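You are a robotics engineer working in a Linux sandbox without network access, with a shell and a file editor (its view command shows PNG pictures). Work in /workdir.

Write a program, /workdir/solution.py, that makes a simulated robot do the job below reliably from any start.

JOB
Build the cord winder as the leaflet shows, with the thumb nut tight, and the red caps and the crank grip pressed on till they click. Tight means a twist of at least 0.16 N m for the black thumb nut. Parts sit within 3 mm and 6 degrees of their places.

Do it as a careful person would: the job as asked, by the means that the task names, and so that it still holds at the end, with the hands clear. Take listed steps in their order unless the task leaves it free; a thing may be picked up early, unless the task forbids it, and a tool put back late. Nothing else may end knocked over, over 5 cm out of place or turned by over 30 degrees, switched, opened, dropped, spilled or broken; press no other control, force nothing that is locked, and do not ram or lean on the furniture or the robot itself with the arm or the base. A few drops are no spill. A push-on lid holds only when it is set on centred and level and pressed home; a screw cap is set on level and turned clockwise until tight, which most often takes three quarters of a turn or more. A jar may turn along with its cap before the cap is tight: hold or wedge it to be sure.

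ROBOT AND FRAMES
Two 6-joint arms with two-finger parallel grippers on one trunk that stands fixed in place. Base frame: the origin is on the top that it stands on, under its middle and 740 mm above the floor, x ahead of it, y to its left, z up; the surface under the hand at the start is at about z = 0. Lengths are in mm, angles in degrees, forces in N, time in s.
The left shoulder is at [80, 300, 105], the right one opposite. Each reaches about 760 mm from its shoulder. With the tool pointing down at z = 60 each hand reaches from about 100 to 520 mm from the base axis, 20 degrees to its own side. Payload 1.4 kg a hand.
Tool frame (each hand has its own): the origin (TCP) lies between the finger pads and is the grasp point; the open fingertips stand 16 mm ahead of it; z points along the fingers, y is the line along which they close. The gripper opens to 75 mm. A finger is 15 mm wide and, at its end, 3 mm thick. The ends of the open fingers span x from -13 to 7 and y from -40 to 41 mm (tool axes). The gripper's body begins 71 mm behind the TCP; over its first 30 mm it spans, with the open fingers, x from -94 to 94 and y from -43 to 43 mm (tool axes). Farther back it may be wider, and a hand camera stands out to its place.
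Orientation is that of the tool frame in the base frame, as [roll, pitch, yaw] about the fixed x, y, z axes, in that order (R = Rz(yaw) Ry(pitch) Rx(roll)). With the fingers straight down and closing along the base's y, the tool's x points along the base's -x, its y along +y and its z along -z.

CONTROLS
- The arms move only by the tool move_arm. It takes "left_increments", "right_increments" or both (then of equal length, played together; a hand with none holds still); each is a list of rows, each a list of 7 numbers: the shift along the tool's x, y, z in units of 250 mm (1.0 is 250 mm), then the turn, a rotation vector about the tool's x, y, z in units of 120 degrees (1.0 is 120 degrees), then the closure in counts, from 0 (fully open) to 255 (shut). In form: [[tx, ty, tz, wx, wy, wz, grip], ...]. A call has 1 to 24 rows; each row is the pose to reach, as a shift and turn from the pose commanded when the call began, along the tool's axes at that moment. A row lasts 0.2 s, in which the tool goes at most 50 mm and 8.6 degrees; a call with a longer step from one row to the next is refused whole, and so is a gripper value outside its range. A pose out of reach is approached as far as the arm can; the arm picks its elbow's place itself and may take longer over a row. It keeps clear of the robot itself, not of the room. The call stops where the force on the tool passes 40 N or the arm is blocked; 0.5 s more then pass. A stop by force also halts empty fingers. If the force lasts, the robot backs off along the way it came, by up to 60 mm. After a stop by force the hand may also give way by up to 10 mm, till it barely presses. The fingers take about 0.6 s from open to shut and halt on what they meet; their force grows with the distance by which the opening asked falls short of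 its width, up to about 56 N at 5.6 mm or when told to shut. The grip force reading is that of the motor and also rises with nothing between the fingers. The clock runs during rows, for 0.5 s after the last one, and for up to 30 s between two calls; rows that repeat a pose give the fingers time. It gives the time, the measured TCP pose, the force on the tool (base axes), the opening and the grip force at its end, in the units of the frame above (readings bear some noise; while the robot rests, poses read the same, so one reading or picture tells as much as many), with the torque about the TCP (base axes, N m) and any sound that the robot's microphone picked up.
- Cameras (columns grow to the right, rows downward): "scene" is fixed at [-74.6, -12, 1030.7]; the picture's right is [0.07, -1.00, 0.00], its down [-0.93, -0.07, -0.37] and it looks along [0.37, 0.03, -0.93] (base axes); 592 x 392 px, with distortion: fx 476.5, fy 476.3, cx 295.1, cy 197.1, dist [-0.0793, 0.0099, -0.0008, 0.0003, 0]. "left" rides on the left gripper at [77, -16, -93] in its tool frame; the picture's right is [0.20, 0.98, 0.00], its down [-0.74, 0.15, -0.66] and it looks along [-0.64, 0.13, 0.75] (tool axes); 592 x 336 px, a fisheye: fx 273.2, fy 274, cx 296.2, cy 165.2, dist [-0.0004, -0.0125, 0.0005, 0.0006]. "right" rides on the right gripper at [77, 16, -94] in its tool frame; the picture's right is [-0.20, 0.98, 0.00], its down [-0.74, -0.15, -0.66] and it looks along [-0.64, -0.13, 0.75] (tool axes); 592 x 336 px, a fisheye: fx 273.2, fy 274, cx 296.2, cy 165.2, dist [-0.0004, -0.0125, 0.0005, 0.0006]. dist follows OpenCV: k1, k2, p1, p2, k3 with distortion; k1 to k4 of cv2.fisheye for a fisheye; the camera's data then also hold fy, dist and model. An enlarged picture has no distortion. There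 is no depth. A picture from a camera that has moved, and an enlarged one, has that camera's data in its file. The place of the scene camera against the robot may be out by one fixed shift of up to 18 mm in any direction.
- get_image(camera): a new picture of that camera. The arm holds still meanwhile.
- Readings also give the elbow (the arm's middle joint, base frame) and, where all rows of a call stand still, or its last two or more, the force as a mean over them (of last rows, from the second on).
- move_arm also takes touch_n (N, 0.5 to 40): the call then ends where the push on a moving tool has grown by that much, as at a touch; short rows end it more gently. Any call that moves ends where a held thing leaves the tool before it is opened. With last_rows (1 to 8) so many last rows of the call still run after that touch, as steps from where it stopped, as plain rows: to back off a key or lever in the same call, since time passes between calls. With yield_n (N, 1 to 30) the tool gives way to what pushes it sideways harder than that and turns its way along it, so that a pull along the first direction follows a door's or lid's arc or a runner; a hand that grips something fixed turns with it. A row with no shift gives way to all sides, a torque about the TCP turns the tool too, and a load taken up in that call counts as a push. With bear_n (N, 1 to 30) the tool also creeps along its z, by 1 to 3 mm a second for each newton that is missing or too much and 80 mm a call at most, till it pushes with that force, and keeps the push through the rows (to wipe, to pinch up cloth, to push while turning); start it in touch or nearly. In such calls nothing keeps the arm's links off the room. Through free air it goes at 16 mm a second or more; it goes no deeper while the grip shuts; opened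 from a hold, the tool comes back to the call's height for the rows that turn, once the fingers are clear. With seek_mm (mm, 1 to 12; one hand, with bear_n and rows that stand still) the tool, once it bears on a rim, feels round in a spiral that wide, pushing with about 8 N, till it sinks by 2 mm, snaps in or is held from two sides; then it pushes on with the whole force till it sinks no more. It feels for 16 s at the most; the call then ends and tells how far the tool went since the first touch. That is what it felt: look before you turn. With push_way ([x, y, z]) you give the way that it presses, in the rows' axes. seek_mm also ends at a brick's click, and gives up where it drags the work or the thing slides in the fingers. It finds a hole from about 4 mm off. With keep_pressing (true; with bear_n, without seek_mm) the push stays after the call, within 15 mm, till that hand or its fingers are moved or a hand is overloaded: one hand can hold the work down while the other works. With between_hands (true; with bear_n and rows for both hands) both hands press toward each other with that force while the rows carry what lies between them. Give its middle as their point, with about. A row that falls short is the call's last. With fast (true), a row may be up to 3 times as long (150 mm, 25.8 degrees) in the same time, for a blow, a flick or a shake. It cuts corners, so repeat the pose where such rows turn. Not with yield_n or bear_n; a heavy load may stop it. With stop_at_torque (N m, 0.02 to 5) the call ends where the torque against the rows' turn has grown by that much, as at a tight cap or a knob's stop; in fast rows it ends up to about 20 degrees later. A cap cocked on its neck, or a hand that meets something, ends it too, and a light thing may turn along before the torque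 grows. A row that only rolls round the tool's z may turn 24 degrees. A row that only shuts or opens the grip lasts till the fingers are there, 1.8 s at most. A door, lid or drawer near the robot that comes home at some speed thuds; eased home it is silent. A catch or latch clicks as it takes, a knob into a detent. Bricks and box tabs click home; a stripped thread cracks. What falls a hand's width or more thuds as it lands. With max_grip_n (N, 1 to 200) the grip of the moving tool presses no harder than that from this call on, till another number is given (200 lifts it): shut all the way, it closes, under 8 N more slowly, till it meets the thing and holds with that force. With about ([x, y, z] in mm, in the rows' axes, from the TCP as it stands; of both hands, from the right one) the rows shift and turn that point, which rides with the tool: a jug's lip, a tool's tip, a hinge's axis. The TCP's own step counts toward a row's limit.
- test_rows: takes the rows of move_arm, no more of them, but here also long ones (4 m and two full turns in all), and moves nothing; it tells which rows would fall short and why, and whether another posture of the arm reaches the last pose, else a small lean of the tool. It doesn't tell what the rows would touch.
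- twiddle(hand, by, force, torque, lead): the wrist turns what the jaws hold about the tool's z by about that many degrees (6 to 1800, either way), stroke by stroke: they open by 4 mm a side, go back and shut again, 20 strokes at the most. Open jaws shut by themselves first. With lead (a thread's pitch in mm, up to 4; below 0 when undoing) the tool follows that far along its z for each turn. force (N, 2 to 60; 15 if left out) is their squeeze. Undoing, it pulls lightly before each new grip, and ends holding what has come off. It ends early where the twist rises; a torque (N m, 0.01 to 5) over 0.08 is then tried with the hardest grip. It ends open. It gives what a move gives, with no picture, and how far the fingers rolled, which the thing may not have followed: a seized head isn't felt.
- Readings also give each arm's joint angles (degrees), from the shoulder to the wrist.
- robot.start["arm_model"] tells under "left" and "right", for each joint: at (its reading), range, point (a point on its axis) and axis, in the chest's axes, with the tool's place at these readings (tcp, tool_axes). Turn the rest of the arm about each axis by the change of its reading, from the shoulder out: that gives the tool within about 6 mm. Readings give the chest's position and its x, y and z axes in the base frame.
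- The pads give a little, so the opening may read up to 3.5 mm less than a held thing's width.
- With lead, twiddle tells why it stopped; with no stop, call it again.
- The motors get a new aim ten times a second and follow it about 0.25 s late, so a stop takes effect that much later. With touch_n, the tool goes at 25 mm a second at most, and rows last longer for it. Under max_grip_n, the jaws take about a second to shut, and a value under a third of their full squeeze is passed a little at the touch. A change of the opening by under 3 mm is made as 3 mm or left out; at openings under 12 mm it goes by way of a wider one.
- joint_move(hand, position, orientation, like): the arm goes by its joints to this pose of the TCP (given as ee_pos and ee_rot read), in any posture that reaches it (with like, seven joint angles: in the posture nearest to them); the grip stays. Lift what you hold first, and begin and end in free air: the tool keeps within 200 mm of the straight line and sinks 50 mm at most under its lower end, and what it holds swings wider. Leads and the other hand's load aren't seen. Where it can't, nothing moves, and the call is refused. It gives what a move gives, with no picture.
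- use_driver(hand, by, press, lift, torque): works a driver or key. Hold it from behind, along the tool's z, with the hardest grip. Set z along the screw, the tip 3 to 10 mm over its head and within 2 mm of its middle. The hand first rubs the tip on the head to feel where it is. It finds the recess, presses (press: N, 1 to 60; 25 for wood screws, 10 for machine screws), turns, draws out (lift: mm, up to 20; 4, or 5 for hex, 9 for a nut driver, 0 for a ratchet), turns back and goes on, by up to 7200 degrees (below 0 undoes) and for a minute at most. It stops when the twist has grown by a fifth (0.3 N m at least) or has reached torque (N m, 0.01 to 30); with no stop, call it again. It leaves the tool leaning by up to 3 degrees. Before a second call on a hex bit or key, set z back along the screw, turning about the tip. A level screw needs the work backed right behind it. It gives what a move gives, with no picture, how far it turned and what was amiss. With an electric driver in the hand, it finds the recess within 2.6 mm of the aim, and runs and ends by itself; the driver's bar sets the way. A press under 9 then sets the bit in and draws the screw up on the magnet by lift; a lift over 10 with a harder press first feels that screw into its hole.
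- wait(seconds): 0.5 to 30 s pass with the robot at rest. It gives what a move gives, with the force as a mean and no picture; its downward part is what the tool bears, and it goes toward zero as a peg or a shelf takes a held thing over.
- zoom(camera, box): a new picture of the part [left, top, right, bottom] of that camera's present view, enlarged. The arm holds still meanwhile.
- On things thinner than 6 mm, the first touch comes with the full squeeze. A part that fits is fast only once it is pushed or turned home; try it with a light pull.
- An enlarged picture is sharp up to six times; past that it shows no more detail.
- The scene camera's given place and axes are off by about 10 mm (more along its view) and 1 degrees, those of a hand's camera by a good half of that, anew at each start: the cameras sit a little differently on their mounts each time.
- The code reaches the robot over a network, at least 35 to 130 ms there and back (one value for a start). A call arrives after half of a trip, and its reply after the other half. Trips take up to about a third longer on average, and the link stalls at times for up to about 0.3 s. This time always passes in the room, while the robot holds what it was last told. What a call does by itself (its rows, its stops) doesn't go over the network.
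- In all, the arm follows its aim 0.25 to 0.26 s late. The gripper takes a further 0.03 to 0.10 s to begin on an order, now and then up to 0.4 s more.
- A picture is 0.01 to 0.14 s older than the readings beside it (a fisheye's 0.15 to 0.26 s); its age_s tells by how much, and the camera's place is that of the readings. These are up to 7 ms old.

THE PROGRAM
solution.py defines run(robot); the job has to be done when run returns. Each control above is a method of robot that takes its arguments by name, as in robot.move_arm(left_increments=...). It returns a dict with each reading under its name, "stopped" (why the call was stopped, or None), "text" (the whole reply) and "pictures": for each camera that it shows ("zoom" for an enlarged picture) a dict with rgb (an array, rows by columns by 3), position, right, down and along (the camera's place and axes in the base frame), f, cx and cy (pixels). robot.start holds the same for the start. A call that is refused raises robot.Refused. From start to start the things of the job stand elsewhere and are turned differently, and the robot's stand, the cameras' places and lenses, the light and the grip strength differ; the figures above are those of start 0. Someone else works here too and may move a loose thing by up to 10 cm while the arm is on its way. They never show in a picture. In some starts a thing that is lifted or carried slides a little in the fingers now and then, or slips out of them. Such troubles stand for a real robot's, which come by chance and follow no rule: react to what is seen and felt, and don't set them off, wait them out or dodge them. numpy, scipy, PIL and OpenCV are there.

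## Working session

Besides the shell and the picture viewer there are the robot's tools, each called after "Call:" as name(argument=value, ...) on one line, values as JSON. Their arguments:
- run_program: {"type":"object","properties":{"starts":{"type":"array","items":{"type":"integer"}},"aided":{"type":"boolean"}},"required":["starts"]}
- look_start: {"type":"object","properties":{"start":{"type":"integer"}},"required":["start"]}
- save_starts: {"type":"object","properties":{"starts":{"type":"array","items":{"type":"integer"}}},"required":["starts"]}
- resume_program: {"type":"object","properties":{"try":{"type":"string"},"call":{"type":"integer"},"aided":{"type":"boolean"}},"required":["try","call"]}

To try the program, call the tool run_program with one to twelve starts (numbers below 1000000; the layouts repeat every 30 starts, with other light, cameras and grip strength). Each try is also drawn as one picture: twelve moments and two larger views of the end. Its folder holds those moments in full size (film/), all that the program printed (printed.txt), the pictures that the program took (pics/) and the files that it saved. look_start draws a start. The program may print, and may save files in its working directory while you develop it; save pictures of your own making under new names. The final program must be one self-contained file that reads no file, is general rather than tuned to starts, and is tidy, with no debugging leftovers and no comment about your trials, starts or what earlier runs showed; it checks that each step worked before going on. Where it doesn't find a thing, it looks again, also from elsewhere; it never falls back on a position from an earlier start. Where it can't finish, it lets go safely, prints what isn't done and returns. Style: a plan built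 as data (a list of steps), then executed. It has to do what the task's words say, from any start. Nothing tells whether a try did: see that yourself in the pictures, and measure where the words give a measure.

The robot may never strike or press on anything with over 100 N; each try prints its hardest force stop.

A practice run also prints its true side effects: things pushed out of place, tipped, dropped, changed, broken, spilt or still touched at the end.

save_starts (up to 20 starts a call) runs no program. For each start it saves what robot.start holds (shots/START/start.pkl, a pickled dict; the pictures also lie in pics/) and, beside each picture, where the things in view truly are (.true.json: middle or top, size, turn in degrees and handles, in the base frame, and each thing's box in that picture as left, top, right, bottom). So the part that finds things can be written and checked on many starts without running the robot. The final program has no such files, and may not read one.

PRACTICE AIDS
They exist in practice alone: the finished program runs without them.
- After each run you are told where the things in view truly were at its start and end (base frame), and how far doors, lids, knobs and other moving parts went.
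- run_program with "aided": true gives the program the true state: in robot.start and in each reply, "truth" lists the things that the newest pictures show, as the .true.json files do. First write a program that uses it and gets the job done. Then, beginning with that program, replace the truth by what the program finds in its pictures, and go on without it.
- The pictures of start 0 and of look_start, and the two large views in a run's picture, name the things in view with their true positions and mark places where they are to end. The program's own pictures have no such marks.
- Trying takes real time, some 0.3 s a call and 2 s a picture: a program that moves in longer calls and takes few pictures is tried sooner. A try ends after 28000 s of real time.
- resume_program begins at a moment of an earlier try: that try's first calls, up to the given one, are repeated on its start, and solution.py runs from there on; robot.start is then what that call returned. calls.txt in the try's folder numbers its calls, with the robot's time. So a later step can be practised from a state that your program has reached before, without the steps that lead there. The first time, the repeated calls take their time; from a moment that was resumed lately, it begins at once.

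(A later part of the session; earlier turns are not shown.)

```bash
cd /workdir && cat src/g_grasp.py; sed -n 1,330p src/h_work.py
```

```text
# ------------------------------------------------------------------ choosing a grasp

PINCH, FINGERTIP = 11.0, 16.0
HOVER, ABOVE, GAP = 50.0, 22.0, 6.0
PICK_PLAY, RELEASE_PLAY = 13.0, 8.0
# The hand's tilt and its swing from the arm's own direction that are liked best at each new attempt.
MANNERS = [(20, 0), (27, 20), (20, -20), (14, 0), (27, -30), (20, 30), (20, 0)]
TILTS, BACKWARD_TILTS = (7, 14, 20, 27, 34, 41), (0, -7, -14, -21)
# A fallen part is taken with this tilt, from the side of its top, and put down with the opposite one.
RIGHTING_TILT = 45


class Step:
    """One thing to be done with a part at a post, which stands at a place on the plate or on a carrier.

    gates: the heights at which the part may catch on its way down, the first being the post's end,
    each with how well the part has to be centred there; seat: the height of its foot at the end.
    """

    def __init__(self, name, action, kind, carrier, at, gates, seat):
        self.name, self.action, self.kind, self.carrier = name, action, kind, carrier
        self.at, self.gates, self.top, self.seat = at, gates, gates[0][0], seat

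    def pose(self, table, height):
        """The pose of the part with its foot at this height on the post."""
        return (table.fitted(self.carrier)[0].pose if self.carrier else np.eye(4)) @ shift(*self.at, height)


def grasp_pose(foot, kind, bearing, tilt):
    """The tool as it holds an upright part whose foot is at the given point."""
    corner = (FINGERTIP - PINCH) * math.cos(math.radians(tilt)) + 6 * abs(math.sin(math.radians(tilt)))
    return hand_pose(foot + UP * (kind.tips + corner), bearing, tilt) @ shift(z=-PINCH)


def ease(arm, tools, opening, cloud):
    """How comfortably the hand takes these poses: 0 with room to spare, -99 not at all."""
    joints = [arm.joints_for(tool) for tool in tools]
    room, reaches = min(map(joint_room, joints)), [arm.reach_to(tool[:3, 3]) for tool in tools]
    if room < 1.5 or min(reaches) < 120:
        return -99.0
    cloud = cloud[cloud[:, 2] > min(lowest_point(arm, q, opening) for q in joints) - 1]
    backs = [body.corners()[:, 2].min() for tool in tools for body in hand_bodies(arm, tool, opening)[2:]]
    free = min(*backs, *(clearance(arm, q, opening, cloud) for q in joints))
    if free < 1.5 or not arm.unfolded(joints):
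        return -99.0
    return 1.5 * min(free - 8, 0) + 0.5 * min(room - 6, 0) + 0.06 * min(500 - max(reaches), 0)


def sight_room(camera, point, cloud):
    """How far the line of sight to the point passes from the things that rise above it."""
    cloud = cloud[(cloud[:, 2] > point[2] + 2) & (np.linalg.norm(cloud - point, axis=1) < 150)] - point
    way = unit(camera - point)
    return np.linalg.norm(cloud - np.outer(np.maximum(cloud @ way, 0), way), axis=1).min(initial=FAR)


def best_bearing(liked, rate, bearings=None):
    """The best rating and its bearing; the farther from the liked one, the worse."""
    best = (-99.0, liked)
    for bearing in sorted(liked + np.arange(-100, 101, 10) if bearings is None else bearings,
                          key=lambda bearing: abs(wrap(bearing - liked))):
        cost = (wrap(bearing - liked) / 45) ** 2
        if -cost > best[0]:
            best = max(best, (rate(bearing) - cost, bearing))
    return best


def lowest_hold(step):
    """The height down to which the hand can take the part before the post's end meets its palm."""
    return max(step.seat, step.top - step.kind.tips - 66)


def wanted_yaw(table, kind):
    """The turn of a disc in its place: the crank toward the robot, the holes over the pegs."""
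    return wrap(heading(table.fitted(ORANGE)[0].pose[:2, 0]), 60) if kind is YELLOW else 0.0


class Grasp:
    """How one arm takes a part and, for a step, brings it to its post: a tilt, and a bearing at each end."""

    def __init__(self, arm, table, part, step, tilt, swing):
        self.arm, self.part, self.tilt, self.cloud = arm, part, tilt, table.cloud([part])
        along = heading(part.pose[:2, 0]) + np.array([180] if tilt == RIGHTING_TILT else [180, 0])
        self.rating, self.pick_bearing = best_bearing(
            arm.bearing_to(part.middle) + swing, self.rate_pick, along if part.kind.lying else None)
        if step and self.rating > -99:
            turn = wanted_yaw(table, part.kind) - heading(part.pose[:2, 0])
            bearings = self.pick_bearing + turn + np.arange(0, 360, 60) if part.kind.marks else None
            rating, self.place_bearing = best_bearing(
                arm.bearing_to(step.pose(table, 0)[:3, 3]) + swing,
                lambda bearing: self.rate_place(table, step, bearing, turn), bearings)
            self.rating += rating

    def rate_pick(self, bearing):
        tool = grasp_pose(self.part.pose[:3, 3], self.part.kind, bearing, self.tilt)
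        tools = [tool @ shift(z=-back) for back in (0, HOVER / 2, HOVER)] + [shift(z=30) @ tool]
        return ease(self.arm, tools, self.part.kind.width + PICK_PLAY, self.cloud)

    def rate_place(self, table, step, bearing, turn):
        tools = [grasp_pose(step.pose(table, height)[:3, 3], step.kind, bearing, self.tilt)
                 for height in (lowest_hold(step), step.top + ABOVE)]
        room = sight_room((tools[1] @ self.arm.mount)[:3, 3], step.pose(table, step.top)[:3, 3], self.cloud)
        askew = step.kind is YELLOW and abs(wrap(bearing - self.pick_bearing - turn)) > 1
        return ease(self.arm, tools, step.kind.width + RELEASE_PLAY, self.cloud) + 0.2 * min(room - 25, 0) - 1.2 * askew


def tilts_for(part, step, liked):
    """The tilts with which the part may be taken, each with its cost, the best liked first."""
    tilts = sorted(TILTS if step else TILTS + BACKWARD_TILTS, key=lambda tilt: abs(tilt - liked - 2))
    costs = [(tilt, ((tilt - liked) / 12) ** 2 + 12 * part.fallen) for tilt in tilts]
    if part.fallen:
        return [] if step else [(RIGHTING_TILT, 0)] + costs
    return costs


def choose_grasp(arms, table, parts, step, attempt):
    """The easiest way to take one of the parts, for the step or just to set it aside; None if there is none."""
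    options = sorted(((arm, part) for part in parts for arm in arms),
                     key=lambda option: option[0].reach_to(option[1].middle))
    (liked, swing), best = MANNERS[attempt], None
    for arm, part in options:
        for tilt, cost in tilts_for(part, step, liked):
            grasp = Grasp(arm, table, part, step, tilt, swing)
            grasp.rating -= cost
            if best is None or grasp.rating > best.rating:
                best = grasp
            if best.rating > -2.5:
                return best
    return best if best and best.rating > -45 else None


# ------------------------------------------------------------------ taking a part and putting it down

# How far from the shaft a part has to stand for a hand to get at it once the reel is there.
REEL_SPACE = 130.0


def padded(body, margin):
    corners = body.corners()
    return np.vstack([corners + way * margin for way in np.vstack([np.eye(3), -np.eye(3)])])


def fine_fit(view, part, others, spread, reach, axes=np.eye(4)):
    """The fit of a part that is known to within reach; its colour helps if that is far."""
    others = view.near(part, others + view.hand)
    windows = narrowing(reach * view.scale(part.corners()).max())
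    by_colour = windows if reach > 1.5 and part.kind.colour not in ("white", "black") else []
    return Fit([(view, [part], others)], part.middle, spread, by_colour,
               windows[len(by_colour):] + [5, 4, 3, 2.5, 2, 2], axes, SLACK)


def along_sight(camera, point, rise):
    """The shift, along the camera's line of sight, that raises the point by so much."""
    ray = point - camera[:3, 3]
    return shift(*(ray * rise / ray[2]))


def locate(view, table, part, reach):
    """The pose of a loose part as the view shows it; the part is given up as lost if it doesn't."""
    others = table.bodies([part])
    found = fit_resting(view, part, others, reach)
    rough = along_sight(view.camera, found.middle, part.pose[2, 3] - found.pose[2, 3]) @ found.pose
    best = 0.42, rough if found.merit > FAIR_MERIT else None
    turn = 3 if part.kind.marks or part.kind.lying else 0.01
    for guess, doubt in ((found, 1), (part, 3), (part, 1.5)):
        fit = fine_fit(view, guess, others, [3, 3, 0.7, 0.3, 0.3, turn], doubt)
        if fit.quality > best[0] + 0.03:
            best = fit.quality, fit.move @ guess.pose
        if best[0] > 0.62:
            break
    dbg('sight', part.kind.name, best[1] is not None and (best[1] - part.pose)[:3, 3], 'merit %.2f q %.2f' % (found.merit, best[0]))
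    if best[1] is None:
        table.lose(part)
        raise Trouble(f"the {part.kind.name} isn't where it was")
    return best[1]


def sight_loose(view, table, part, reach):
    """Brings a loose part's pose up to date; gives its foot as the arm sees it."""
    pose = locate(view, table, part, reach)
    moved = np.linalg.norm(pose[:2, 3] - part.pose[:2, 3])
    part.pose = shift(*pose[:2, 3], part.pose[2, 3]) @ spin(2, heading(pose[:2, 0]))
    if moved > 10:
        raise Trouble(f"the {part.kind.name} has been moved")
    return pose[:3, 3]


def check_neighbours(view, table, part):
    """Makes sure that the loose parts which the view shows around this one are still there."""
    for other in table.parts:
        near = np.linalg.norm(other.middle - part.middle) < 130 and other is not part
        if near and not other.fitted and view.clarity(other, table.bodies([other])) > 1.4:
            locate(view, table, other, 12)


def centred(pose):
    """The nearest pose in the hand that the two flat pads allow: the axis midway between them."""
    turn = aligning(pose[:3, 2], unit(pose[:3, 2] * [1, 0, 1]))
    return motion(np.r_[0, -pose[1, 3], 0, turn], pose[:3, 3]) @ pose


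# How far a held part may be from where it is thought to be, along and about axes of which y crosses
# the pads and z is the part's own: in a fresh hold, at a later look, and after a slide.
FRESH_HOLD = [0.8, 0.2, 1.2, 0.2, 0.5, 1]
SAME_HOLD = [0.05, 0.05, 1, 0.03, 0.03, 1]
SLID_HOLD = [4, 0.3, 6, 0.4, 10, 1]


def sight_held(arm, table, view, spread=SAME_HOLD):
    """Brings the pose of the part in the hand up to date."""
    load, tool, others = arm.load, arm.tool, table.bodies()
    if not arm.grips(load.kind):
        raise Trouble(f"the {load.kind.name} is no longer in the {arm.name} hand")
    start = tool @ (centred(load.pose) if spread is FRESH_HOLD else load.pose)
    axes = motion(np.r_[0, 0, 0, aligning(-tool[:3, 2], start[:3, 2])], np.zeros(3)) @ tool
    guesses = [(start, spread, reach) for reach in (0.5, 1.5, 3)]
    guesses += [(tool @ centred(inverse(tool) @ shift(z=-drop) @ start), SLID_HOLD, 4) for drop in (0, 4, 8, 13)]
    best = -1.0, start
    for pose, doubt, reach in guesses:
        part = Part(load.kind, turned_to_marks(view, load.kind, pose, view.hand) if load.kind.marks else pose)
        fit = fine_fit(view, part, others, doubt, reach, axes)
        if fit.quality > best[0] + (0.15 if doubt is SLID_HOLD else 0.03):
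            best = fit.quality, fit.move @ part.pose
            dbg('   slid?', 'q %.2f' % fit.quality) if doubt is SLID_HOLD else None
        if best[0] > 0.7:
            break
    dbg('held', 'q %.2f' % best[0], 'change', _step(inverse(tool) @ best[1] @ inverse(load.pose), load.pose[:3, 3]), 'at', (inverse(tool) @ best[1])[:3, 3], 'lean %.1f' % lean(best[1]), 'w', arm.opening)
    if best[0] < 0.3:
        raise Trouble(f"the {load.kind.name} can't be made out in the {arm.name} hand")
    load.pose = inverse(tool) @ best[1]


def pick(grasp, table):
    arm, part, kind = grasp.arm, grasp.part, grasp.part.kind

    def tool_for(foot, back):
        return grasp_pose(foot, kind, grasp.pick_bearing, grasp.tilt) @ shift(z=-back)

    travel(arm, table, tool_for(part.pose[:3, 3], HOVER))
    arm.set_opening(kind.width + PICK_PLAY, max_grip_n=200)
    view = arm.view(WIDE_BOX)
    foot = sight_loose(view, table, part, 20)
    check_neighbours(view, table, part)
    arm.line(tool_for(foot, 16))
    foot = sight_loose(arm.view_of(padded(part, 5)), table, part, 5)
    arm.settle(tool_for(foot, 0), 1.8, 3)
    arm.set_opening(0)
    dbg('closed', arm.opening, arm.tool[:3, 3] - tool_for(foot, 0)[:3, 3])
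    if not arm.grips(kind):
        arm.set_opening(kind.width + PICK_PLAY)
        table.lose(part)
        raise Trouble(f"the {arm.name} hand didn't get hold of the {kind.name}")
    table.parts.remove(part)
    arm.load = Part(kind.upright, inverse(arm.tool) @ shift(z=foot[2] - part.pose[2, 3]) @ part.pose @ kind.turn)
    arm.line(shift(z=25) @ arm.tool, free=False)
    sight_held(arm, table, arm.view_of(padded(arm.load.moved(arm.tool), 6)), FRESH_HOLD)


def upright_tool(load, foot, bearing):
    """The tool, facing along the bearing, with which the load is upright with its foot at that point."""
    tool = hand_pose((0, 0, 0), bearing, 0)
    held = tool @ load.pose
    return motion(np.r_[foot - held[:3, 3], aligning(held[:3, 2], UP)], held[:3, 3]) @ tool


def ways_down(load):
    """The load in each posture in which the hand can put it down, the best first.

    Where that takes a steep tilt, it is put down leaning by a part of what would topple it.
    """
    level = load.pose @ spin(2, heading(load.pose[1, :2]) - 90) if len(load.kind.postures) > 1 else load.pose
    for posture in load.kind.postures:
        for roll in (0, 180)[:1 + posture.lying]:
            pose = level @ spin(2, roll) @ inverse(posture.turn)
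            tilt, leeway = heading(-pose[[2, 0], 2]), 0.4 * heading((posture.height, posture.footprint))
            leaning = math.radians(np.clip(tilt - np.clip(tilt, -25, 41), -leeway, leeway))
            if abs(tilt) < 62:
                pose = motion([0, 0, 0, 0, -leaning, 0], pose[:3, 3]) @ pose
                yield Part(posture, pose @ shift(z=-abs(leaning) * posture.footprint / 2))


def free_place(arm, load, cloud):
    """A place on the table and a bearing for putting the load down, so that it can be taken again; or None."""
    places = np.array([(x, y, 0.0) for x in range(-100, 200, 15) for y in range(-310, 390, 15)
                       if math.dist((x, y), SHAFT) > REEL_SPACE + 15])
    room = cKDTree(cloud[:, :2]).query(places[:, :2])[0] - load.kind.radius
    merits = np.minimum(room, 60) - 0.2 * np.abs(np.linalg.norm(places[:, :2] - arm.foot, axis=1) - 330)

    def rate(foot, bearing):
        tools = [upright_tool(load, foot + UP * z, bearing) for z in (0, 30)]
        if load.fallen:
            again = heading((tools[0] @ load.pose)[:2, 0]) + 180 if load.kind.lying else bearing
            tools += [grasp_pose(foot, load.kind, again, RIGHTING_TILT) @ shift(z=-back) for back in (0, HOVER)]
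        return ease(arm, tools, load.kind.width + PICK_PLAY, cloud)

    for foot in places[np.argsort(-merits)][:80]:
        rating, bearing = best_bearing(arm.bearing_to(foot), lambda bearing: rate(foot, bearing))
        if rating > -8:
            return foot, bearing
    return None


def put_down(arm, table):
    """Puts the part in the hand down on a free place of the table, as nearly upright as the hold allows."""
    for load in ways_down(arm.load):
        place = free_place(arm, load, table.cloud())
        if place:
            break
    else:
        raise Trouble(f"there is no free place for the {arm.load.kind.name}")
    foot, bearing = place
    travel(arm, table, upright_tool(load, foot + UP * 25, bearing))
    arm.line(upright_tool(load, foot - UP * 3, bearing), pace=4, free=False)
    arm.relax()
    pose, arm.load = arm.tool @ load.pose, None
    dbg('put down', load.kind.name, load.kind.upright.postures.index(load.kind), pose[:3, 3], 'lean %.1f' % lean(pose), 'bearing %.0f tilt %.0f' % (bearing, 180 - lean(arm.tool)))
    table.parts.append(Part(load.kind, shift(*pose[:2, 3]) @ spin(2, heading(pose[:2, 0]))))
    arm.set_opening(load.kind.width + PICK_PLAY)
    arm.line(shift(z=15) @ arm.tool @ shift(z=-20))


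def set_aside(arms, table, parts, attempt):
    """Moves one of the parts to a place where it is easy to take."""
    grasp = choose_grasp(arms, table, parts, None, attempt)
    if not grasp:
        raise Trouble(f"no hand can take the {parts[0].kind.name}")
    dbg('ASIDE', grasp.part.kind.name, grasp.arm.name, grasp.part.pose[:2, 3], 'tilt', grasp.tilt, 'rating %.1f' % grasp.rating)
    make_room(arms, table, grasp.arm)
    pick(grasp, table)
    put_down(grasp.arm, table)


def from_shaft(part):
    return math.dist(part.pose[:2, 3], SHAFT)


def candidates(table, step):
    """The parts to choose from: one that hangs on the post already, else one that crowds the shaft, else all."""
    parts = table.loose(step.kind)
    if not parts:
        raise Trouble(f"no {step.kind.name} is to be found")
    hanging = [part for part in parts if math.dist(part.pose[:2, 3], step.pose(table, 0)[:2, 3]) < 5]
    return hanging or [part for part in parts if from_shaft(part) < REEL_SPACE] or parts


# ------------------------------------------------------------------ putting a part on its post

def rough_turn(view, reel, others):
    """By how many degrees the reel has turned, going by where its colours lie in the view."""
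    corners = view.project(np.vstack([part.corners() for part in reel]))
    low, high = np.maximum(corners.min(0), 0), np.minimum(corners.max(0), view.size)
    pitch = 1.4 * view.scale(reel[-1].middle)
    pixels = np.stack(np.meshgrid(*[np.arange(a, b, pitch) for a, b in zip(low, high)]), -1).reshape(-1, 2)
    before = view.cast(others, pixels)[0]
    levels = {part.kind.colour: sample(view.colour(part.kind.colour), pixels) for part in reel}
    rest = 1 - np.max(list(levels.values()), axis=0)
    table = np.array([levels.get(solid.colour, rest) for part in reel for solid in part.solids] + [rest])

    def agreement(turn):
        reach, owner = view.cast([part.moved(about_shaft(turn)) for part in reel], pixels)
        return table[np.where(reach < before, owner, -1), np.arange(len(pixels))].sum() - 0.4 * abs(turn)

    rough = max(range(-28, 29, 4), key=agreement)
    return max(range(rough - 2, rough + 3), key=agreement)


# How far the winder may be from where the arm takes it to be: at a first look and at a later one.
FIRST_LOOK = [2, 2, 1, 0.4, 0.4, 0.4]
LATER_LOOK = [0.5, 0.5, 0.15, 0.15, 0.15, 0.15]
SEATED = 2.5


def sight_fixture(arm, table, step, view, reach):
    """Ties the arm's frame to the winder, where the view shows it well, and notes how the reel is turned."""
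    reel, end = table.reel(), step.pose(table, step.top)[:3, 3]
    windows = narrowing(reach * view.scale(end))
    rounds = windows, windows[-2:] + [5, 4, 3, 2.5, 2, 2]
    frame = [table.plate] + [part for part in table.parts if part.fitted and part not in reel]
    pieces = [Body([solid], part.pose) for part in reel for solid in part.solids]
    still = [piece for piece in pieces if np.linalg.norm(piece.corners().mean(0)[:2] - SHAFT) < 5]

    def others(but):
        return view.hand + ([arm.load.moved(arm.tool)] if arm.load else []) + table.bodies(but + [table.leaflet])

    fit = Fit([(view, frame + still, others(frame + reel) + [piece for piece in pieces if piece not in still])],
              end, FIRST_LOOK if reach > 2 else LATER_LOOK, *rounds, slack=SLACK)
    dbg('fixture', 'q %.2f n %d' % (fit.quality, fit.count), _step(fit.move, end))
    if fit.quality < 0.4 or fit.count < 40:
        return
    arm.correct(inverse(fit.move), view)
    if reel:
        rough = rough_turn(view, reel, others(reel))
        table.turn_reel(rough)
        axis, play = np.r_[SHAFT, end[2]], 0.4 if step.carrier else 0.01
        fit = Fit([(view, reel, others(reel))], axis, [play, play, play / 4, play, play, 1.5], *rounds, slack=SLACK)
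        turn = math.degrees(step_of(fit.move, axis)[5])
        dbg('   reel q %.2f' % fit.quality, _step(fit.move, axis), 'rough', rough)
        table.turn_reel(turn)
        arm.correct(about_shaft(turn) @ inverse(fit.move), view)


def height_on_post(view, table, step, part):
    """The height at which the view shows the part on its post; None if it doesn't."""
    on_post = inverse(step.pose(table, 0)) @ part.pose
    best = 0.35, None
    for height in [on_post[2, 3], *np.arange(step.seat, step.top + 2, 4)]:
        guess = Part(part.kind, step.pose(table, height) @ spin(2, heading(on_post[:2, 0])))
        fit = fine_fit(view, guess, table.bodies([part]), [0.5, 0.5, 3, 1, 1, 2], 2.5)
        if fit.quality > best[0] + 0.03:
            best = fit.quality, height + step_of(fit.move, guess.middle)[2]
        if best[0] > 0.65:
            break
    dbg('SEATED', step.name, 'q %.2f' % best[0], None if best[1] is None else '%+.1f' % (best[1] - step.seat))
    return best[1]


def sight_on_post(arm, table, step, part):
    """Finds at what height the part is on its post, looking again from elsewhere unless it is as low as
    expected. It is given up as lost if no look shows it there."""
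    expected, heights = part.pose[2, 3] - step.pose(table, 0)[2, 3], []
    for swing in (None, 25, -25):
        if swing:
            travel(arm, table, lookout(arm, part.middle, swing, 25, 215))
        on_post = inverse(step.pose(table, 0)) @ part.pose
        view = arm.view(WIDE_BOX) if swing else arm.view_of(padded(part, 25))
        sight_fixture(arm, table, step, view, 3 if swing else 2)
        part.pose = step.pose(table, 0) @ on_post
        height = height_on_post(view, table, step, part)
        if height is not None:
            heights.append(height)
            part.pose = shift(z=height - on_post[2, 3]) @ part.pose
            if height < expected + SEATED:
                return height
    if not heights:
        table.lose(part)
        raise Trouble(f"the {part.kind.name} isn't on its post")
    return heights[-1]


class Fitting:
    """Takes a part and brings it onto its post."""

    def __init__(self, arms, table, step, attempt):
        grasp = choose_grasp(arms, table, candidates(table, step), step, attempt)
        if not grasp:
            set_aside(arms, table, candidates(table, step), attempt)
            raise Trouble(f"the {step.kind.name} had to be moved to get a good hold of it")
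        dbg('STEP', step.name, grasp.arm.name, grasp.part.pose[:2, 3], 'tilt', grasp.tilt, 'bearings %.0f %.0f' % (grasp.pick_bearing, wrap(grasp.place_bearing)), 'rating %.1f' % grasp.rating)
        self.arm, self.bearing, self.table, self.step = grasp.arm, grasp.place_bearing, table, step
        make_room(arms, table, self.arm)
        pick(grasp, table)
        travel(self.arm, table, self.tool_for(step.top + ABOVE))
        view = self.arm.view(WIDE_BOX)
        sight_held(self.arm, table, view)
        sight_fixture(self.arm, table, step, view, 3)
        self.arm.heard = ""

    @property
    def foot(self):
```

```bash
cd /workdir && sed -n 330,660p src/h_work.py; cat harness.py
```

```text
    def foot(self):
        return carry(self.arm.tool, self.arm.load.pose[:3, 3])

    @property
    def height(self):
        return self.foot[2] - self.step.pose(self.table, 0)[2, 3]

    @property
    def clicked(self):
        return "snap" in self.arm.heard or "click" in self.arm.heard

    def tool_for(self, height):
        """The tool, near the planned bearing, with which the part is upright at this height."""
        load, foot = self.arm.load, self.step.pose(self.table, height)[:3, 3]
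        tool = upright_tool(load, foot, self.bearing)
        if not load.kind.marks:
            return tool
        askew = wrap(heading((tool @ load.pose)[:2, 0]) - wanted_yaw(self.table, load.kind), 60)
        return upright_tool(load, foot, self.bearing - askew)

    def look(self):
        arm, end = self.arm, self.step.pose(self.table, self.step.top)
        below = carry(end, [(x, y, -45) for x, y in around(25)])
        view = arm.view_of(np.vstack([padded(arm.load.moved(arm.tool), 4), below]))
        sight_held(arm, self.table, view)
        sight_fixture(arm, self.table, self.step, view, 1.5)

    def centre(self, gate, aside, within):
        """Nudges the wrist till a turn of the shoulder alone would take the part's foot through the gate."""
        for tries_left in range(6, -1, -1):
            self.look()
            target = self.step.pose(self.table, gate)[:3, 3] + carry(spin(2, self.bearing), (*aside, 0))
            slopes = self.arm.slopes(self.foot)[:, [1, 3, 4]]
            turns = np.linalg.solve(slopes, target - self.foot)
            misses = (np.abs(turns) * np.linalg.norm(slopes, axis=0))[1:]
            dbg('miss', misses * np.sign(turns[1:]), 'gap %.1f' % (self.height - gate))
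            if np.linalg.norm(misses) < within + 0.05 * (6 - tries_left) or not tries_left:
                return
            if misses.max() > 4 or self.height < gate + 1.5:
                self.arm.line(self.tool_for(gate + GAP + max(gate + 1.5 - self.height, 0)), pace=5, free=False)
            else:
                self.arm.nudge(np.r_[0, 0, 0, turns[1:] * (misses > 0.6 * within), 0])

    def plunge(self, gate):
        """Lowers the part at the gate, pushing harder if it seems to be part way in; tells whether it is through."""
        through = gate - min(5.5, 0.7 * (gate - self.step.seat))
        for depth, below in ((self.height - gate + 9, np.inf), (4, np.inf), (8, gate - 1)):
            if through <= self.height < below:
                self.arm.plunge(self.foot, depth)
                dbg('PLUNGE', self.step.name, gate, self.foot - self.step.pose(self.table, gate)[:3, 3], 'F', self.arm.reply[self.arm.name + '_force'], 'BLOCKED' * int(self.height > through))
        return self.height < through

    def rest_on(self, gate):
        """A part that rests on a gate is at its height; what the looks missed lies along the line of sight."""
        arm, error = self.arm, self.height - gate
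        move = along_sight(arm.tool @ arm.mount, self.foot, np.clip(error, -1, 0.3) - error)
        dbg('RESTS', move[:3, 3])
        arm.load.pose = inverse(arm.tool) @ move @ arm.tool @ arm.load.pose

    def pass_gate(self, gate, within):
        """Takes the part through a height where it may catch; tries again, a little aside, if it does."""
        for aside in ((0, 0), (0, 0), (0, 0), (1.5, 0), (-1.5, 0), (0, 1.5), (0, -1.5), (3, 0), (-3, 0)):
            self.arm.line(self.tool_for(gate + GAP), pace=6, free=gate == self.step.top)
            self.centre(gate, within * np.array(aside), within)
            if self.plunge(gate):
                return
            self.rest_on(gate)
        raise Trouble(f"the {self.step.kind.name} doesn't go onto its post")

    def lower(self, height):
        """Takes the part down to the height, with a light push if it lags."""
        for beyond in (1, 6, 12):
            self.arm.line(self.tool_for(height - beyond), pace=4, free=False)
            dbg('lowered to seat%+.1f: %+.1f' % (height - beyond - self.step.seat, self.height - self.step.seat), (self.foot - self.step.pose(self.table, 0)[:3, 3])[:2], 'F', self.arm.reply[self.arm.name + '_force'], 'w', self.arm.opening)
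            if self.height < height + SEATED:
                return True
        return False

    def thread_on(self, spare):
        """Takes the part through its gates and as far down as it goes, but for so many mm."""
        for gate, within in self.step.gates:
            self.pass_gate(gate, within)
        if not self.lower(lowest_hold(self.step) + spare):
            self.look()
            if self.height > self.step.top - 3:
                raise Trouble(f"the {self.step.kind.name} sits on the end of its post")

    def press(self):
        """Pushes the part straight down, harder and harder, till it clicks."""
        start = self.foot
        for force in range(8, 33, 4):
            if self.clicked:
                return
            self.arm.push(self.foot, np.r_[0.4 * (start - self.foot)[:2], -force])
            dbg('pressed', force, '%+.1f' % (self.height - self.step.seat), (self.foot - start)[:2], 'F', self.arm.reply[self.arm.name + '_force'], 'lean %.1f' % lean(self.arm.tool @ self.arm.load.pose))

    def let_go(self):
        """Opens the hand and lifts it; gives the part, which should now be on its seat."""
        arm, step, table = self.arm, self.step, self.table
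        arm.relax()
        held, above = arm.tool @ arm.load.pose, self.tool_for(step.top + ABOVE)
        if step.carrier:
            dragged = wrap(heading(held[:2, 3] - SHAFT) - heading(step.pose(table, 0)[:2, 3] - SHAFT))
            table.turn_reel(dragged if abs(dragged) > 2.5 else 0)
        yaw = wrap(heading(held[:2, 0]), 60 if step.kind is ORANGE else 360)
        part = Part(step.kind, shift(*step.pose(table, step.seat)[:3, 3]) @ spin(2, yaw))
        arm.load = None
        table.parts.append(part)
        arm.set_opening(step.kind.width + RELEASE_PLAY)
        arm.line(shift(z=above[2, 3] - arm.tool[2, 3]) @ arm.tool)
        return part


def put_on(arms, table, step, attempt, pressed=False, spare=0.0):
    """Puts a part on its post and makes sure that it sits on its seat; gives the arm that did it."""
    fitting = Fitting(arms, table, step, attempt)
    try:
        fitting.thread_on(spare)
        if pressed:
            fitting.press()
    except Trouble:
        if fitting.arm.grips(step.kind):
            raise
    part = fitting.let_go()
    above = sight_on_post(fitting.arm, table, step, part) - step.seat
    if above > SEATED:
        raise Trouble(f"the {step.kind.name} hangs {above:.0f} mm above its seat")
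    if pressed and not fitting.clicked:
        raise Trouble(f"the {step.kind.name} hasn't clicked")
    part.pose = shift(z=-above) @ part.pose
    part.steps.append(step)
    return fitting.arm


def clear_and_put_on(arms, table, step, attempt):
    """First moves the small parts that would be hard to get at beside the reel."""
    for part in [part for part in table.parts if not part.fitted and not part.kind.marks]:
        if from_shaft(part) < REEL_SPACE:
            set_aside(arms, table, [part], attempt)
    put_on(arms, table, step, attempt)


def click_on(arms, table, step, attempt):
    put_on(arms, table, step, attempt, pressed=True)


def set_peg(arms, table, step, attempt):
    """Lets a peg slide the last bit, so as not to rock the disc, and makes sure that the others still stand."""
    others = table.fitted(PEG)
    arm = put_on(arms, table, step, attempt, spare=0.0 if attempt > 1 else 4.5)
    if others:
        travel(arm, table, lookout(arm, (*SHAFT, 60), 0, 25, 200))
        view = arm.view(WIDE_BOX)
        sight_fixture(arm, table, step, view, 3)
    for peg in others:
        done = peg.steps[0]
        height = height_on_post(view, table, done, peg)
        if height is None or height > done.seat + SEATED:
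            check_again(arm, table, done, peg)


def check_again(arm, table, step, part):
    """Looks at a fitted part from other sides; its step is undone if it is off its seat."""
    above = sight_on_post(arm, table, step, part) - step.seat
    if above > SEATED:
        part.steps.clear()
        raise Trouble(f"the {part.kind.name} has come {above:.0f} mm off its seat")
    part.pose = shift(z=-above) @ part.pose


# ------------------------------------------------------------------ turning the nut

PITCH = 1.25
NUT_OPENING = NUT.width + RELEASE_PLAY + 2
RUNNING_GRIP, RUNNING_TORQUE, TIGHT_TORQUE = 14.0, 0.15, 0.28


class Spanner:
    """Turns the nut about the shaft in strokes of one hand."""

    def __init__(self, arm, table, nut):
        self.arm, self.nut, self.own = arm, nut, arm.bearing_to(nut.middle)
        cloud = table.cloud([nut])

        def stroke_for(tilt):
            self.tilt = tilt
            ends = [next((swing for swing in np.arange(7, 80, 7.0)
                          if ease(arm, [self.tool_for(way * swing)], NUT_OPENING, cloud) < -8), 84) - 7
                    for way in (1, -1)]
            return np.arange(ends[0], -ends[1] - 1, -7.0)

        self.stroke = stroke_for(max((20, 27, 15, 34), key=lambda tilt: len(stroke_for(tilt))))
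        dbg('stroke', self.tilt, self.stroke[0], self.stroke[-1])

    def tool_for(self, swing):
        return grasp_pose(self.nut.pose[:3, 3], NUT, self.own + swing, self.tilt)

    @property
    def swing(self):
        return wrap(heading(-self.arm.tool[:2, 0]) - self.own)

    def turn(self, swings, squeeze, torque):
        """One stroke from a new grip; tells how far it went and whether the twist rose by the torque."""
        arm = self.arm
        back = np.linspace(self.swing, swings[0], int(abs(self.swing - swings[0]) / 7) + 2)[1:]
        arm.follow([arm.joints_for(self.tool_for(swing)) for swing in back], 45)
        arm.set_opening(0, max_grip_n=squeeze)
        try:
            if not arm.grips(NUT):
                raise Trouble("the hand doesn't get hold of the thumb nut")
            way = [arm.joints_for(shift(z=-2) @ self.tool_for(swing)) for swing in swings[1:]]
            stopped = not arm.follow(way, 45, free=False, stop_at_torque=torque)
            went = swings[0] - self.swing
            dbg('turned by %.0f' % went, stopped, arm.reply[arm.name + '_torque'], arm.opening)
            arm.relax()
        finally:
            arm.set_opening(NUT_OPENING)
        return went, stopped

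    def run_down(self, seat):
        """Turns the nut clockwise till a hard grip can't turn it on; tells whether it came to that."""
        for _ in range(int(3000 / np.ptp(self.stroke))):
            went, stopped = self.turn(self.stroke, RUNNING_GRIP, RUNNING_TORQUE)
            self.nut.pose[2, 3] = max(seat, self.nut.pose[2, 3] - PITCH * went / 360)
            while stopped:
                went, stopped = self.turn(np.arange(21, -22, -2.0), 200, TIGHT_TORQUE)
                if stopped and went < 9:
                    return True
        return False


def tighten(arms, table, step, attempt):
    """Screws the nut down and makes sure that it is tight on its seat."""
    nut = table.fitted(NUT)[0]
    arm = min(arms, key=lambda arm: np.linalg.norm(arm.tool[:3, 3] - nut.middle))
    spanner = Spanner(arm, table, nut)
    make_room(arms, table, arm)
    travel(arm, table, shift(z=30) @ spanner.tool_for(0))
    arm.set_opening(NUT_OPENING)
    start = sight_on_post(arm, table, step, nut)
    arm.line(shift(z=30) @ spanner.tool_for(0))
    arm.line(spanner.tool_for(0))
    tight = spanner.run_down(step.seat)
    arm.line(shift(z=30) @ arm.tool)
    arm.line(shift(z=30) @ spanner.tool_for(0))
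    height = sight_on_post(arm, table, step, nut)
    if not tight and height > max(start - 1, step.seat + 6):
        nut.steps.clear()
        raise Trouble("the thumb nut doesn't take the thread")
    if not tight or height > step.seat + SEATED:
        raise Trouble("the thumb nut isn't tight on its seat")
    nut.steps.append(step)


# ------------------------------------------------------------------ the plan

PIN_GATES = [(PIN_TOP, 0.7)]
SHAFT_GATES = [(SHAFT_TOP, 1.5), (126.7, 1.3)]
PEG_GATES = [(100.4, 3.0)]
THREAD_GATES = [(SHAFT_TOP, 0.7)]
PLAN = [
    *[Step(f"grey roller {n}", put_on, ROLLER, None, at, PIN_GATES, 46.4) for n, at in enumerate(PINS, 1)],
    *[Step(f"red cap {n}", click_on, CAP, None, at, PIN_GATES, 76.9) for n, at in enumerate(PINS, 1)],
    Step("lower white ring", put_on, RING, None, SHAFT, SHAFT_GATES, 20.4),
    Step("orange disc", clear_and_put_on, ORANGE, None, SHAFT, SHAFT_GATES, 30.4),
    *[Step(f"blue peg {n}", set_peg, PEG, ORANGE, at, [(STUD_TOP, 0.8)], 8.0)
      for n, at in enumerate(sorted(STUDS, key=lambda at: at[1] - at[0]), 1)],
    Step("yellow disc", put_on, YELLOW, None, SHAFT, SHAFT_GATES + PEG_GATES, 88.4),
    Step("upper white ring", put_on, RING, None, SHAFT, SHAFT_GATES, 116.4),
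    Step("thumb nut on the shaft", put_on, NUT, None, SHAFT, THREAD_GATES, 134.3),
    Step("thumb nut tight", tighten, NUT, None, SHAFT, THREAD_GATES, 126.7),
    Step("green crank grip", click_on, GRIP, YELLOW, CRANK, [(CRANK_TOP, 0.7)], 8.5),
]


def undone(table):
    return [step for step in PLAN if not any(step in part.steps for part in table.parts)]


def empty_hands(arms, table):
    """Puts down what the hands still hold, and notes where they lost what they don't."""
    for arm in arms:
        if arm.load and arm.grips(arm.load.kind):
            arm.relax()
            put_down(arm, table)
        elif arm.load:
            dbg('LOST', arm.load.kind.name, arm.tool[:3, 3], arm.robot.get_image(camera="scene") and '')
            arm.load = None
            table.hints.append(arm.tool[:3, 3] * [1, 1, 0])


def execute(arms, table, mishaps):
    """Does the plan's steps in their order; one that fails is tried again, up to a point."""
    attempts = dict.fromkeys(PLAN, 0)
    while undone(table) and max(attempts.values()) < len(MANNERS):
        step = undone(table)[0]
        dbg(_save(arms, table, PLAN.index(step)))
        try:
            empty_hands(arms, table)
            find_missing(arms, table)
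            step.action(arms, table, step, attempts[step])
        except mishaps as trouble:
            dbg('TROUBLE', trouble, '' if isinstance(trouble, Trouble) else _tb.format_exc())
            print(f"{step.name}: {trouble}")
            attempts[step] += 1


def stand_clear(arms, table, mishaps):
    for arm in arms:
        try:
            empty_hands([arm], table)
            park(arm, table)
        except mishaps as trouble:
            print(f"The {arm.name} hand can't stand clear: {trouble}")


def run(robot):
    arms, table = [Arm(robot, name) for name in SIDES], Table()
    mishaps = (Trouble, robot.Refused, ValueError)
    try:
        survey(arms, table)
    except mishaps as trouble:
        print(f"Nothing is built: {trouble}")
        return
    execute(arms, table, mishaps)
    stand_clear(arms, table, mishaps)
    left = [step.name for step in undone(table)]
    print("Not done: " + ", ".join(left) if left else "The cord winder is built.")

# ---- dev harness
import pickle as _pk, time as _tm, traceback as _tb, sys as _sys, os as _os, base64 as _b64
np.set_printoptions(precision=2, suppress=True, linewidth=200)
_ALL = KINDS + [p for k in KINDS for p in k.postures[1:]]
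class _Rec:
    def __init__(s, robot):
        s._r = robot; s.start = robot.start; s.Refused = robot.Refused; s.calls = []; s.truth = None; s.t = 0
        s.f = open('rec.pkl', 'wb'); _pk.dump(('start', {}, robot.start), s.f); s.n = 0; s.k = 0
    def __getattr__(s, name):
        def call(**kw):
            r = getattr(s._r, name)(**kw); s.n += 1; s.k = 0; s.t = r.get('t', s.t)
            q = dict(r)
            if q.get('pictures'):
                q['pictures'] = {k: {**p, 'rgb': cv2.imencode('.jpg', p['rgb'], [cv2.IMWRITE_JPEG_QUALITY, 97, cv2.IMWRITE_JPEG_SAMPLING_FACTOR, 0x111111])[1].tobytes()} for k, p in q['pictures'].items()}
            _pk.dump((name, kw, q), s.f); s.f.flush()
            if r.get('truth'): s.truth = r['truth']
            return r
        return call
_out = open('out.txt', 'w'); REC = None; _fits = open('fits.pkl', 'wb')
def dbg(*a):
    print('[%d %.0f]' % (REC.n, REC.t) if REC else '', *a, file=_out, flush=True)
_fit = Fit.__init__
def _fit2(self, shots, *a, **k):
    _fit(self, shots, *a, **k)
    v = shots[0][0]
    _pk.dump((getattr(v, 'n', -1), self.outlines[0].pixels.astype(np.float32), self.matched[:len(self.outlines[0].pixels)]), _fits); _fits.flush()
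Fit.__init__ = _fit2
_view = View.__init__
def _view2(self, *a, **k):
    _view(self, *a, **k); self.n = REC.n
View.__init__ = _view2
def _save(arms, table, index):
    A = [{k: v for k, v in a.__dict__.items() if k in ('aim', 'rest', 'bias', 'grip', 'mount', 'grey', 'calibration', 'reply')} for a in arms]
    for d, a in zip(A, arms):
        d['lens'] = {**a.lens, 'rgb': a.lens['rgb'].shape}; d['reply'] = {k: v for k, v in a.reply.items() if k not in ('pictures', 'truth', 'arm_model')}
    S = dict(n=REC.n, index=index, arms=A, leaflet=table.leaflet.pose if table.leaflet else None, parts=[(_ALL.index(p.kind), p.pose, [PLAN.index(t) for t in p.steps]) for p in table.parts], hints=table.hints)
    _pk.dump(S, open('state_%02d.pkl' % index, 'wb'))
    if index >= _STOP: raise _Stop()
    return 'state %d saved at call %d' % (index, REC.n)
def _load(robot, S):
    arms = []; table = Table()
    for name, d in zip(SIDES, S['arms']):
        robot.start = {**d['reply'], 'pictures': {name: {**d['lens'], 'rgb': np.full(d['lens']['rgb'], 128, np.uint8)}}}
        a = Arm(robot, name); a.__dict__.update({k: v for k, v in d.items() if k != 'lens'}); a.set_mount(a.mount); a.set_calibration(a.calibration); arms.append(a)
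    table.plate = Body(PLATE, np.eye(4)); table.leaflet = Body(LEAFLET, S['leaflet']) if S['leaflet'] is not None else None
    for k, pose, fitted in S['parts']:
        p = Part(_ALL[k], pose); p.steps = [PLAN[t] for t in fitted or []]; table.parts.append(p)
    return arms, table
_events = open('events.pkl', 'wb')
def _event(what, arm, table, view, **more):
    _pk.dump(dict(what=what, n=view.n, arm=arm.name, stand=arm.stand, calibration=arm.calibration, mount=arm.mount, grey=arm.grey, camera=view.camera,
                  load=arm.load and (_ALL.index(arm.load.kind), arm.load.pose, arm.load.merit), leaflet=table.leaflet.pose if table.leaflet else None,
                  parts=[(_ALL.index(p.kind), p.pose, [PLAN.index(t) for t in p.steps]) for p in table.parts], **more), _events); _events.flush()
_held, _fixture = sight_held, sight_fixture
def sight_held(arm, table, view, *a):
    _event('held', arm, table, view); return _held(arm, table, view, *a)
def sight_fixture(arm, table, step, view, reach, *a):
    _event('fixture', arm, table, view, step=PLAN.index(step), reach=reach); return _fixture(arm, table, step, view, reach, *a)
def _step(move, centre):
    s = step_of(move, centre); return '%s %s' % (s[:3], np.degrees(s[3:]))
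class _Stop(BaseException): pass
_run = run; _ST = []
def run(robot):
    global REC
    REC = _Rec(robot); t = _tm.time()
    try:
        if _STATE:
            S = _pk.loads(_b64.b64decode(_STATE)); REC.n = S['n']; arms, table = _load(REC, S)
            if 'experiment' in globals(): experiment(arms, table)
            else: execute(arms, table, (Trouble, robot.Refused, ValueError)); stand_clear(arms, table, Trouble)
        else: _run(REC)
    except _Stop: pass
    except Exception:
        dbg(_tb.format_exc()); print(_tb.format_exc()[-300:])
    dbg('real time', _tm.time() - t)
```

```bash
cd /workdir && ls runs | tail -20; cat dev.py | head -120; cat lg.sh; grep -n "cap" runs/036*91*/out.txt | head -60
```

```text
030_start47
030_start60
030_start61
030_start63
030_start65
030_start66
030_start67
030_start69
030_start71
031_start65
032_start65
033_start65
034_start65
035_start65
036_start90
036_start91
036_start92
036_start94
036_start96
036_start98
import glob,pickle,json,sys,time,os
for _f in sorted(glob.glob('/workdir/src/*.py')): exec(compile(open(_f).read(),_f,'exec'))
from PIL import Image
_ALL = KINDS + [p for k in KINDS for p in k.postures[1:]]
np.set_printoptions(precision=2,suppress=True,linewidth=200)
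def draw(v,o=None,m=None,size=None):
    im=np.clip(v.image,0,255).astype(np.uint8).copy()
    if o is not None:
        for k,u in enumerate(o.pixels): cv2.circle(im,tuple(np.round(u*16).astype(int)),14,(255,0,255) if m is None or m[k] else (0,255,255),-1,cv2.LINE_AA,4)
    im=im[::-1,::-1].copy()
    return im if size is None else cv2.resize(im,(size,size),interpolation=cv2.INTER_AREA)
def drawfit(F,shots,size=None):
    out=[];k=0
    for (v,_,_),o in zip(shots,F.outlines): out.append(draw(v,o,F.matched[k:k+len(o.pixels)],size)); k+=len(o.pixels)
    return out
def sheet(ims,cols=4,path='/workdir/tmp/a.png'):
    ims=list(ims)
    while len(ims)%cols: ims.append(ims[0]*0)
    Image.fromarray(np.vstack([np.hstack(ims[k:k+cols]) for k in range(0,len(ims),cols)])).save(path)
class Fake:
    def __init__(s,start): s.start=pickle.load(open(f'/workdir/shots/{start}/start.pkl','rb')); s.queue=[]
    def move_arm(s,**k): return s.queue[0]['read']
    def zoom(s,**k): return {'pictures':{'zoom':s.queue.pop(0)['pic']}}
def records(run):
    out=[]
    with open(glob.glob(f'/workdir/runs/{run}*/rec.pkl')[0],'rb') as f:
        while True:
            try: out.append(pickle.load(f))
            except EOFError: return out
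def decode(r):
    r=dict(r)
    if r.get('pictures'): r['pictures']={k:{**p,'rgb':cv2.imdecode(np.frombuffer(p['rgb'],np.uint8),1) if isinstance(p['rgb'],bytes) else p['rgb']} for k,p in r['pictures'].items()}
    return r
class End(BaseException): pass
class Replay:
    class Refused(Exception): pass
    def __init__(s,run,stop=None): s.rec=records(run); s.start=s.rec[0][2]; s.n=0; s.t=0; s.stop=stop or len(s.rec)-1; s.truth=None
    def __getattr__(s,name):
        def call(**kw):
            if s.n>=s.stop: raise End()
            s.n+=1; nm,k,r=s.rec[s.n]
            if nm!=name: print('replay diverges at',s.n,nm,name); raise End()
            s.t=r.get('t',s.t); return decode(r)
        return call
def dbg(*a): print(*a)
def loadviews(s,D=[]):
    if not D: D.append(pickle.load(open('/workdir/tmp/views.pkl','rb')))
    return [View(pic,cam,fingers(tool,0)+[Body(PALM,tool)],grey) for n,q,pic,cam,tool,grey in D[0][s]['views']]
def _step(move, centre):
    s = step_of(move, centre); return '%s %s' % (s[:3], np.degrees(s[3:]))
class Dummy:
    def test_rows(s,**k): return {'text':''}
def load_state(path):
    S=pickle.load(open(path,'rb')); arms=[]; table=Table(); robot=Dummy()
    for name,d in zip(SIDES,S['arms']):
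        robot.start={**d['reply'],'pictures':{name:{**d['lens'],'rgb':np.full(d['lens']['rgb'],128,np.uint8)}}}
        a=Arm(robot,name); a.__dict__.update({k:v for k,v in d.items() if k!='lens'}); a.set_mount(a.mount); a.set_calibration(a.calibration); arms.append(a)
    table.plate=Body(PLATE,np.eye(4)); table.leaflet=Body(LEAFLET,S['leaflet']) if S['leaflet'] is not None else None
    for k,pose,fitted in S['parts']:
        p=Part(_ALL[k],pose); p.steps=[PLAN[t] for t in fitted] if isinstance(fitted,list) else [PLAN[0]]*fitted; table.parts.append(p)
    return arms,table
def view_at(R,n,arm):
    k=n-1
    while R[k][0]!='move_arm': k-=1
    arm.reply=R[k][2]; tool=arm.tool
    return View(decode(R[n][2])['pictures']['zoom'],tool@arm.mount,fingers(tool,arm.opening)+[Body(PALM,tool)],arm.grey)
#!/bin/bash
# lg.sh run [from call] [to call]
awk -v a=${2:-0} -v b=${3:-99999} '{n=substr($1,2)+0; if (substr($1,1,1)!="[") {if (ok && $0 !~ /^(right_|left_|chest|right j|left j)/) print; next} ok=(n>=a && n<=b); if (ok) print}' /workdir/runs/$1*/out.txt | grep -v '^\[[0-9 ]*\] [a-z ]* 0\.[0-9]* \[' | cut -c1-${W:-200}
23:[60 66] red cap 0.53 [ 138. -117.    0.] [ 133.43 -117.11] 0.62 
24:[60 66] red cap 0.51 [ 201. -267.    0.] [ 198.09 -265.59] 0.55 
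33:[63 77] sight red cap [2.72 3.62 0.95] merit 0.75 q 0.86
34:[63 77] sight red cap [-0.34  1.16  0.26] merit 0.68 q 0.84
64:[90 109] sight red cap [3.47 1.37 0.51] merit 0.75 q 0.87
65:[90 109] sight red cap [-0.99 -1.45  0.19] merit 0.69 q 0.83
78:[113 133] sight red cap [5.62 3.76 0.23] merit 0.64 q 0.81
104:[138 163] STEP red cap 1 right [ 133.43 -117.11] tilt 20 bearings -33 28 rating -1.2
105:[141 167] sight red cap [ 2.71 -2.46  0.21] merit 0.77 q 0.85
107:[143 169] sight red cap [-2.06  2.14  3.02] merit 0.68 q 0.72
110:[148 176] SABOTAGE red cap [ 110.03 -105.51   75.49]
115:[153 180] LOST red cap [ 105.83 -103.89   96.38] 
116:[156 183] red cap 0.38 [171. -87.   0.] [173.59 -87.79] 0.45 
117:[156 183] STEP red cap 1 right [ 198.09 -265.59] tilt 27 bearings 17 48 rating 0.0
118:[159 188] sight red cap [-1.49  0.92  1.59] merit 0.78 q 0.88
119:[161 190] sight red cap [-3.89  1.53  4.3 ] merit 0.70 q 0.82
131:[173 205] PLUNGE red cap 1 86.2 [ 1.09  0.54 -8.73] F [-1.2, -0.6, 0.8] 
138:[181 216] SEATED red cap 1 q 0.87 +0.2
140:[181 216] STEP red cap 2 right [173.59 -87.79] tilt 20 bearings -11 32 rating -0.4
141:[184 220] sight red cap [ 1.57 -7.28  0.  ] merit 0.31 q 0.42
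143:[186 222] sight red cap False merit 0.18 q 0.42
144:[186 222] TROUBLE the red cap isn't where it was 
146:[189 226] red cap 0.4 [168. -90.   0.] [174.94 -88.98] 0.62 
147:[189 226] STEP red cap 2 right [174.94 -88.98] tilt 27 bearings 39 52 rating 0.0
148:[192 230] sight red cap [0.22 1.36 0.65] merit 0.47 q 0.51
151:[194 232] sight red cap [ 2.02  3.22 -0.  ] merit 0.25 q 0.42
153:[197 236] TROUBLE the right hand didn't get hold of the red cap 
155:[200 240] red cap 0.4 [ 162. -108.    0.] [ 169.6  -110.44] 0.47 
156:[200 240] STEP red cap 2 right [ 169.6  -110.44] tilt 20 bearings -13 12 rating -0.0
157:[203 244] sight red cap [ 0.58 -3.87  1.7 ] merit 0.37 q 0.46
158:[205 246] sight red cap [ 2.3  -0.71  0.  ] merit 0.33 q 0.42
167:[216 261] PLUNGE red cap 2 86.2 [-0.32 -0.19  1.79] F [-4.5, -1.8, 6.3] BLOCKED
168:[217 263] PLUNGE red cap 2 86.2 [-0.08  0.61  1.61] F [-2.7, -1.5, 8.4] BLOCKED
171:[219 265] TROUBLE the red cap can't be made out in the right hand 
173:[223 273] put down red cap 0 [  78.91 -205.41    3.17] lean 0.1 bearing 6 tilt 24
174:[225 276] STEP red cap 2 right [  78.91 -205.41] tilt 14 bearings 6 32 rating 0.0
175:[228 279] sight red cap [ 2.14 -1.79  0.33] merit 0.44 q 0.50
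177:[230 281] sight red cap [ 1.29 -1.45  0.  ] merit 0.31 q 0.42
201:[249 304] PLUNGE red cap 2 86.2 [1.45 0.38 1.11] F [-2.3, -2.1, 7.6] BLOCKED
202:[250 306] PLUNGE red cap 2 86.2 [ 1.92 -0.15  1.  ] F [-3.1, -0.7, 8.4] BLOCKED
225:[265 322] PLUNGE red cap 2 86.2 [ 1.83 -0.17  0.86] F [-1.6, -0.2, 6.5] BLOCKED
226:[266 324] PLUNGE red cap 2 86.2 [1.74 0.21 0.72] F [-1.5, -1.3, 7.7] BLOCKED
234:[271 330] PLUNGE red cap 2 86.2 [-0.05  0.1   0.4 ] F [-1.6, -1.0, 5.4] BLOCKED
235:[272 332] PLUNGE red cap 2 86.2 [0.18 0.16 0.26] F [-2.5, -1.7, 6.0] BLOCKED
243:[277 338] PLUNGE red cap 2 86.2 [0.92 0.84 0.52] F [-2.0, -2.1, 4.8] BLOCKED
244:[278 340] PLUNGE red cap 2 86.2 [1.41 0.31 0.31] F [-1.5, -0.5, 8.1] BLOCKED
252:[283 346] PLUNGE red cap 2 86.2 [-2.01  0.26  0.37] F [-2.0, -1.5, 5.8] BLOCKED
253:[284 348] PLUNGE red cap 2 86.2 [-1.31 -0.33  0.41] F [-2.8, -1.7, 7.2] BLOCKED
276:[299 365] PLUNGE red cap 2 86.2 [-1.05  1.33  0.31] F [-1.9, -2.0, 5.0] BLOCKED
277:[300 367] PLUNGE red cap 2 86.2 [-0.93  1.79  0.17] F [-3.7, -1.1, 8.1] BLOCKED
285:[305 373] PLUNGE red cap 2 86.2 [ 1.06 -0.1   0.2 ] F [-1.3, -1.0, 3.7] BLOCKED
286:[306 375] PLUNGE red cap 2 86.2 [ 1.45 -0.49  0.13] F [-2.6, -1.5, 7.2] BLOCKED
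306:[319 389] PLUNGE red cap 2 86.2 [2.32 0.92 0.12] F [-2.4, -1.4, 3.8] BLOCKED
307:[320 391] PLUNGE red cap 2 86.2 [ 2.21  1.13 -0.04] F [-4.0, -1.5, 5.7] BLOCKED
318:[327 399] PLUNGE red cap 2 86.2 [-1.48 -1.07  0.43] F [-2.1, -1.5, 5.5] BLOCKED
319:[328 401] PLUNGE red cap 2 86.2 [-1.23 -0.9   0.4 ] F [-1.3, -0.3, 7.4] BLOCKED
321:[328 401] TROUBLE the red cap doesn't go onto its post 
323:[332 410] put down red cap 0 [  79.64 -203.63    2.22] lean 0.4 bearing 6 tilt 14
324:[334 413] STEP red cap 2 right [  79.64 -203.63] tilt 27 bearings -14 2 rating -0.0
325:[337 415] sight red cap [ 3.56 -0.24 -0.22] merit 0.27 q 0.45
```

```bash
cd /workdir && cat ms.py; RAW=1 python3 ms.py 330 4 036_start91:156,184,186,189,192,194,203,205,228,230,337,141
```

```text
# ms.py size cols run:call[,call..] ...: chosen pictures of several runs with the last fits drawn in
exec(open('/workdir/dev.py').read())
size,cols=int(sys.argv[1]),int(sys.argv[2]); ims=[]
for spec in sys.argv[3:]:
    run,calls=spec.split(':'); R=records(run); d=glob.glob(f'/workdir/runs/{run}*')[0]; F={}
    n0=int(open(d+'/out.txt').readline()[1:].split()[0]) if open(d+'/out.txt').readline().count('state') and not os.path.exists(d+'/state_00.pkl') else 0
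    with open(d+'/fits.pkl','rb') as f:
        while True:
            try: n,px,m=pickle.load(f); F.setdefault(n,[]).append((px,m))
            except EOFError: break
    for n in map(int,calls.split(',')):
        im=list(decode(R[n-n0][2])['pictures'].values())[0]['rgb'].copy()
        if not os.environ.get('RAW'):
          for px,m in F.get(n,[])[-int(os.environ.get('K',3)):]:
            for u,k in zip(px,m): cv2.circle(im,tuple(np.round(u*16).astype(int)),16,(255,0,255) if k else (0,255,255),-1,cv2.LINE_AA,4)
        im=cv2.resize(im[::-1,::-1],(size,size),interpolation=cv2.INTER_AREA); cv2.putText(im,f'{run}:{n}',(4,16),0,.5,(255,255,0),1,cv2.LINE_AA); ims.append(im)
sheet(ims,min(cols,len(ims)))
```

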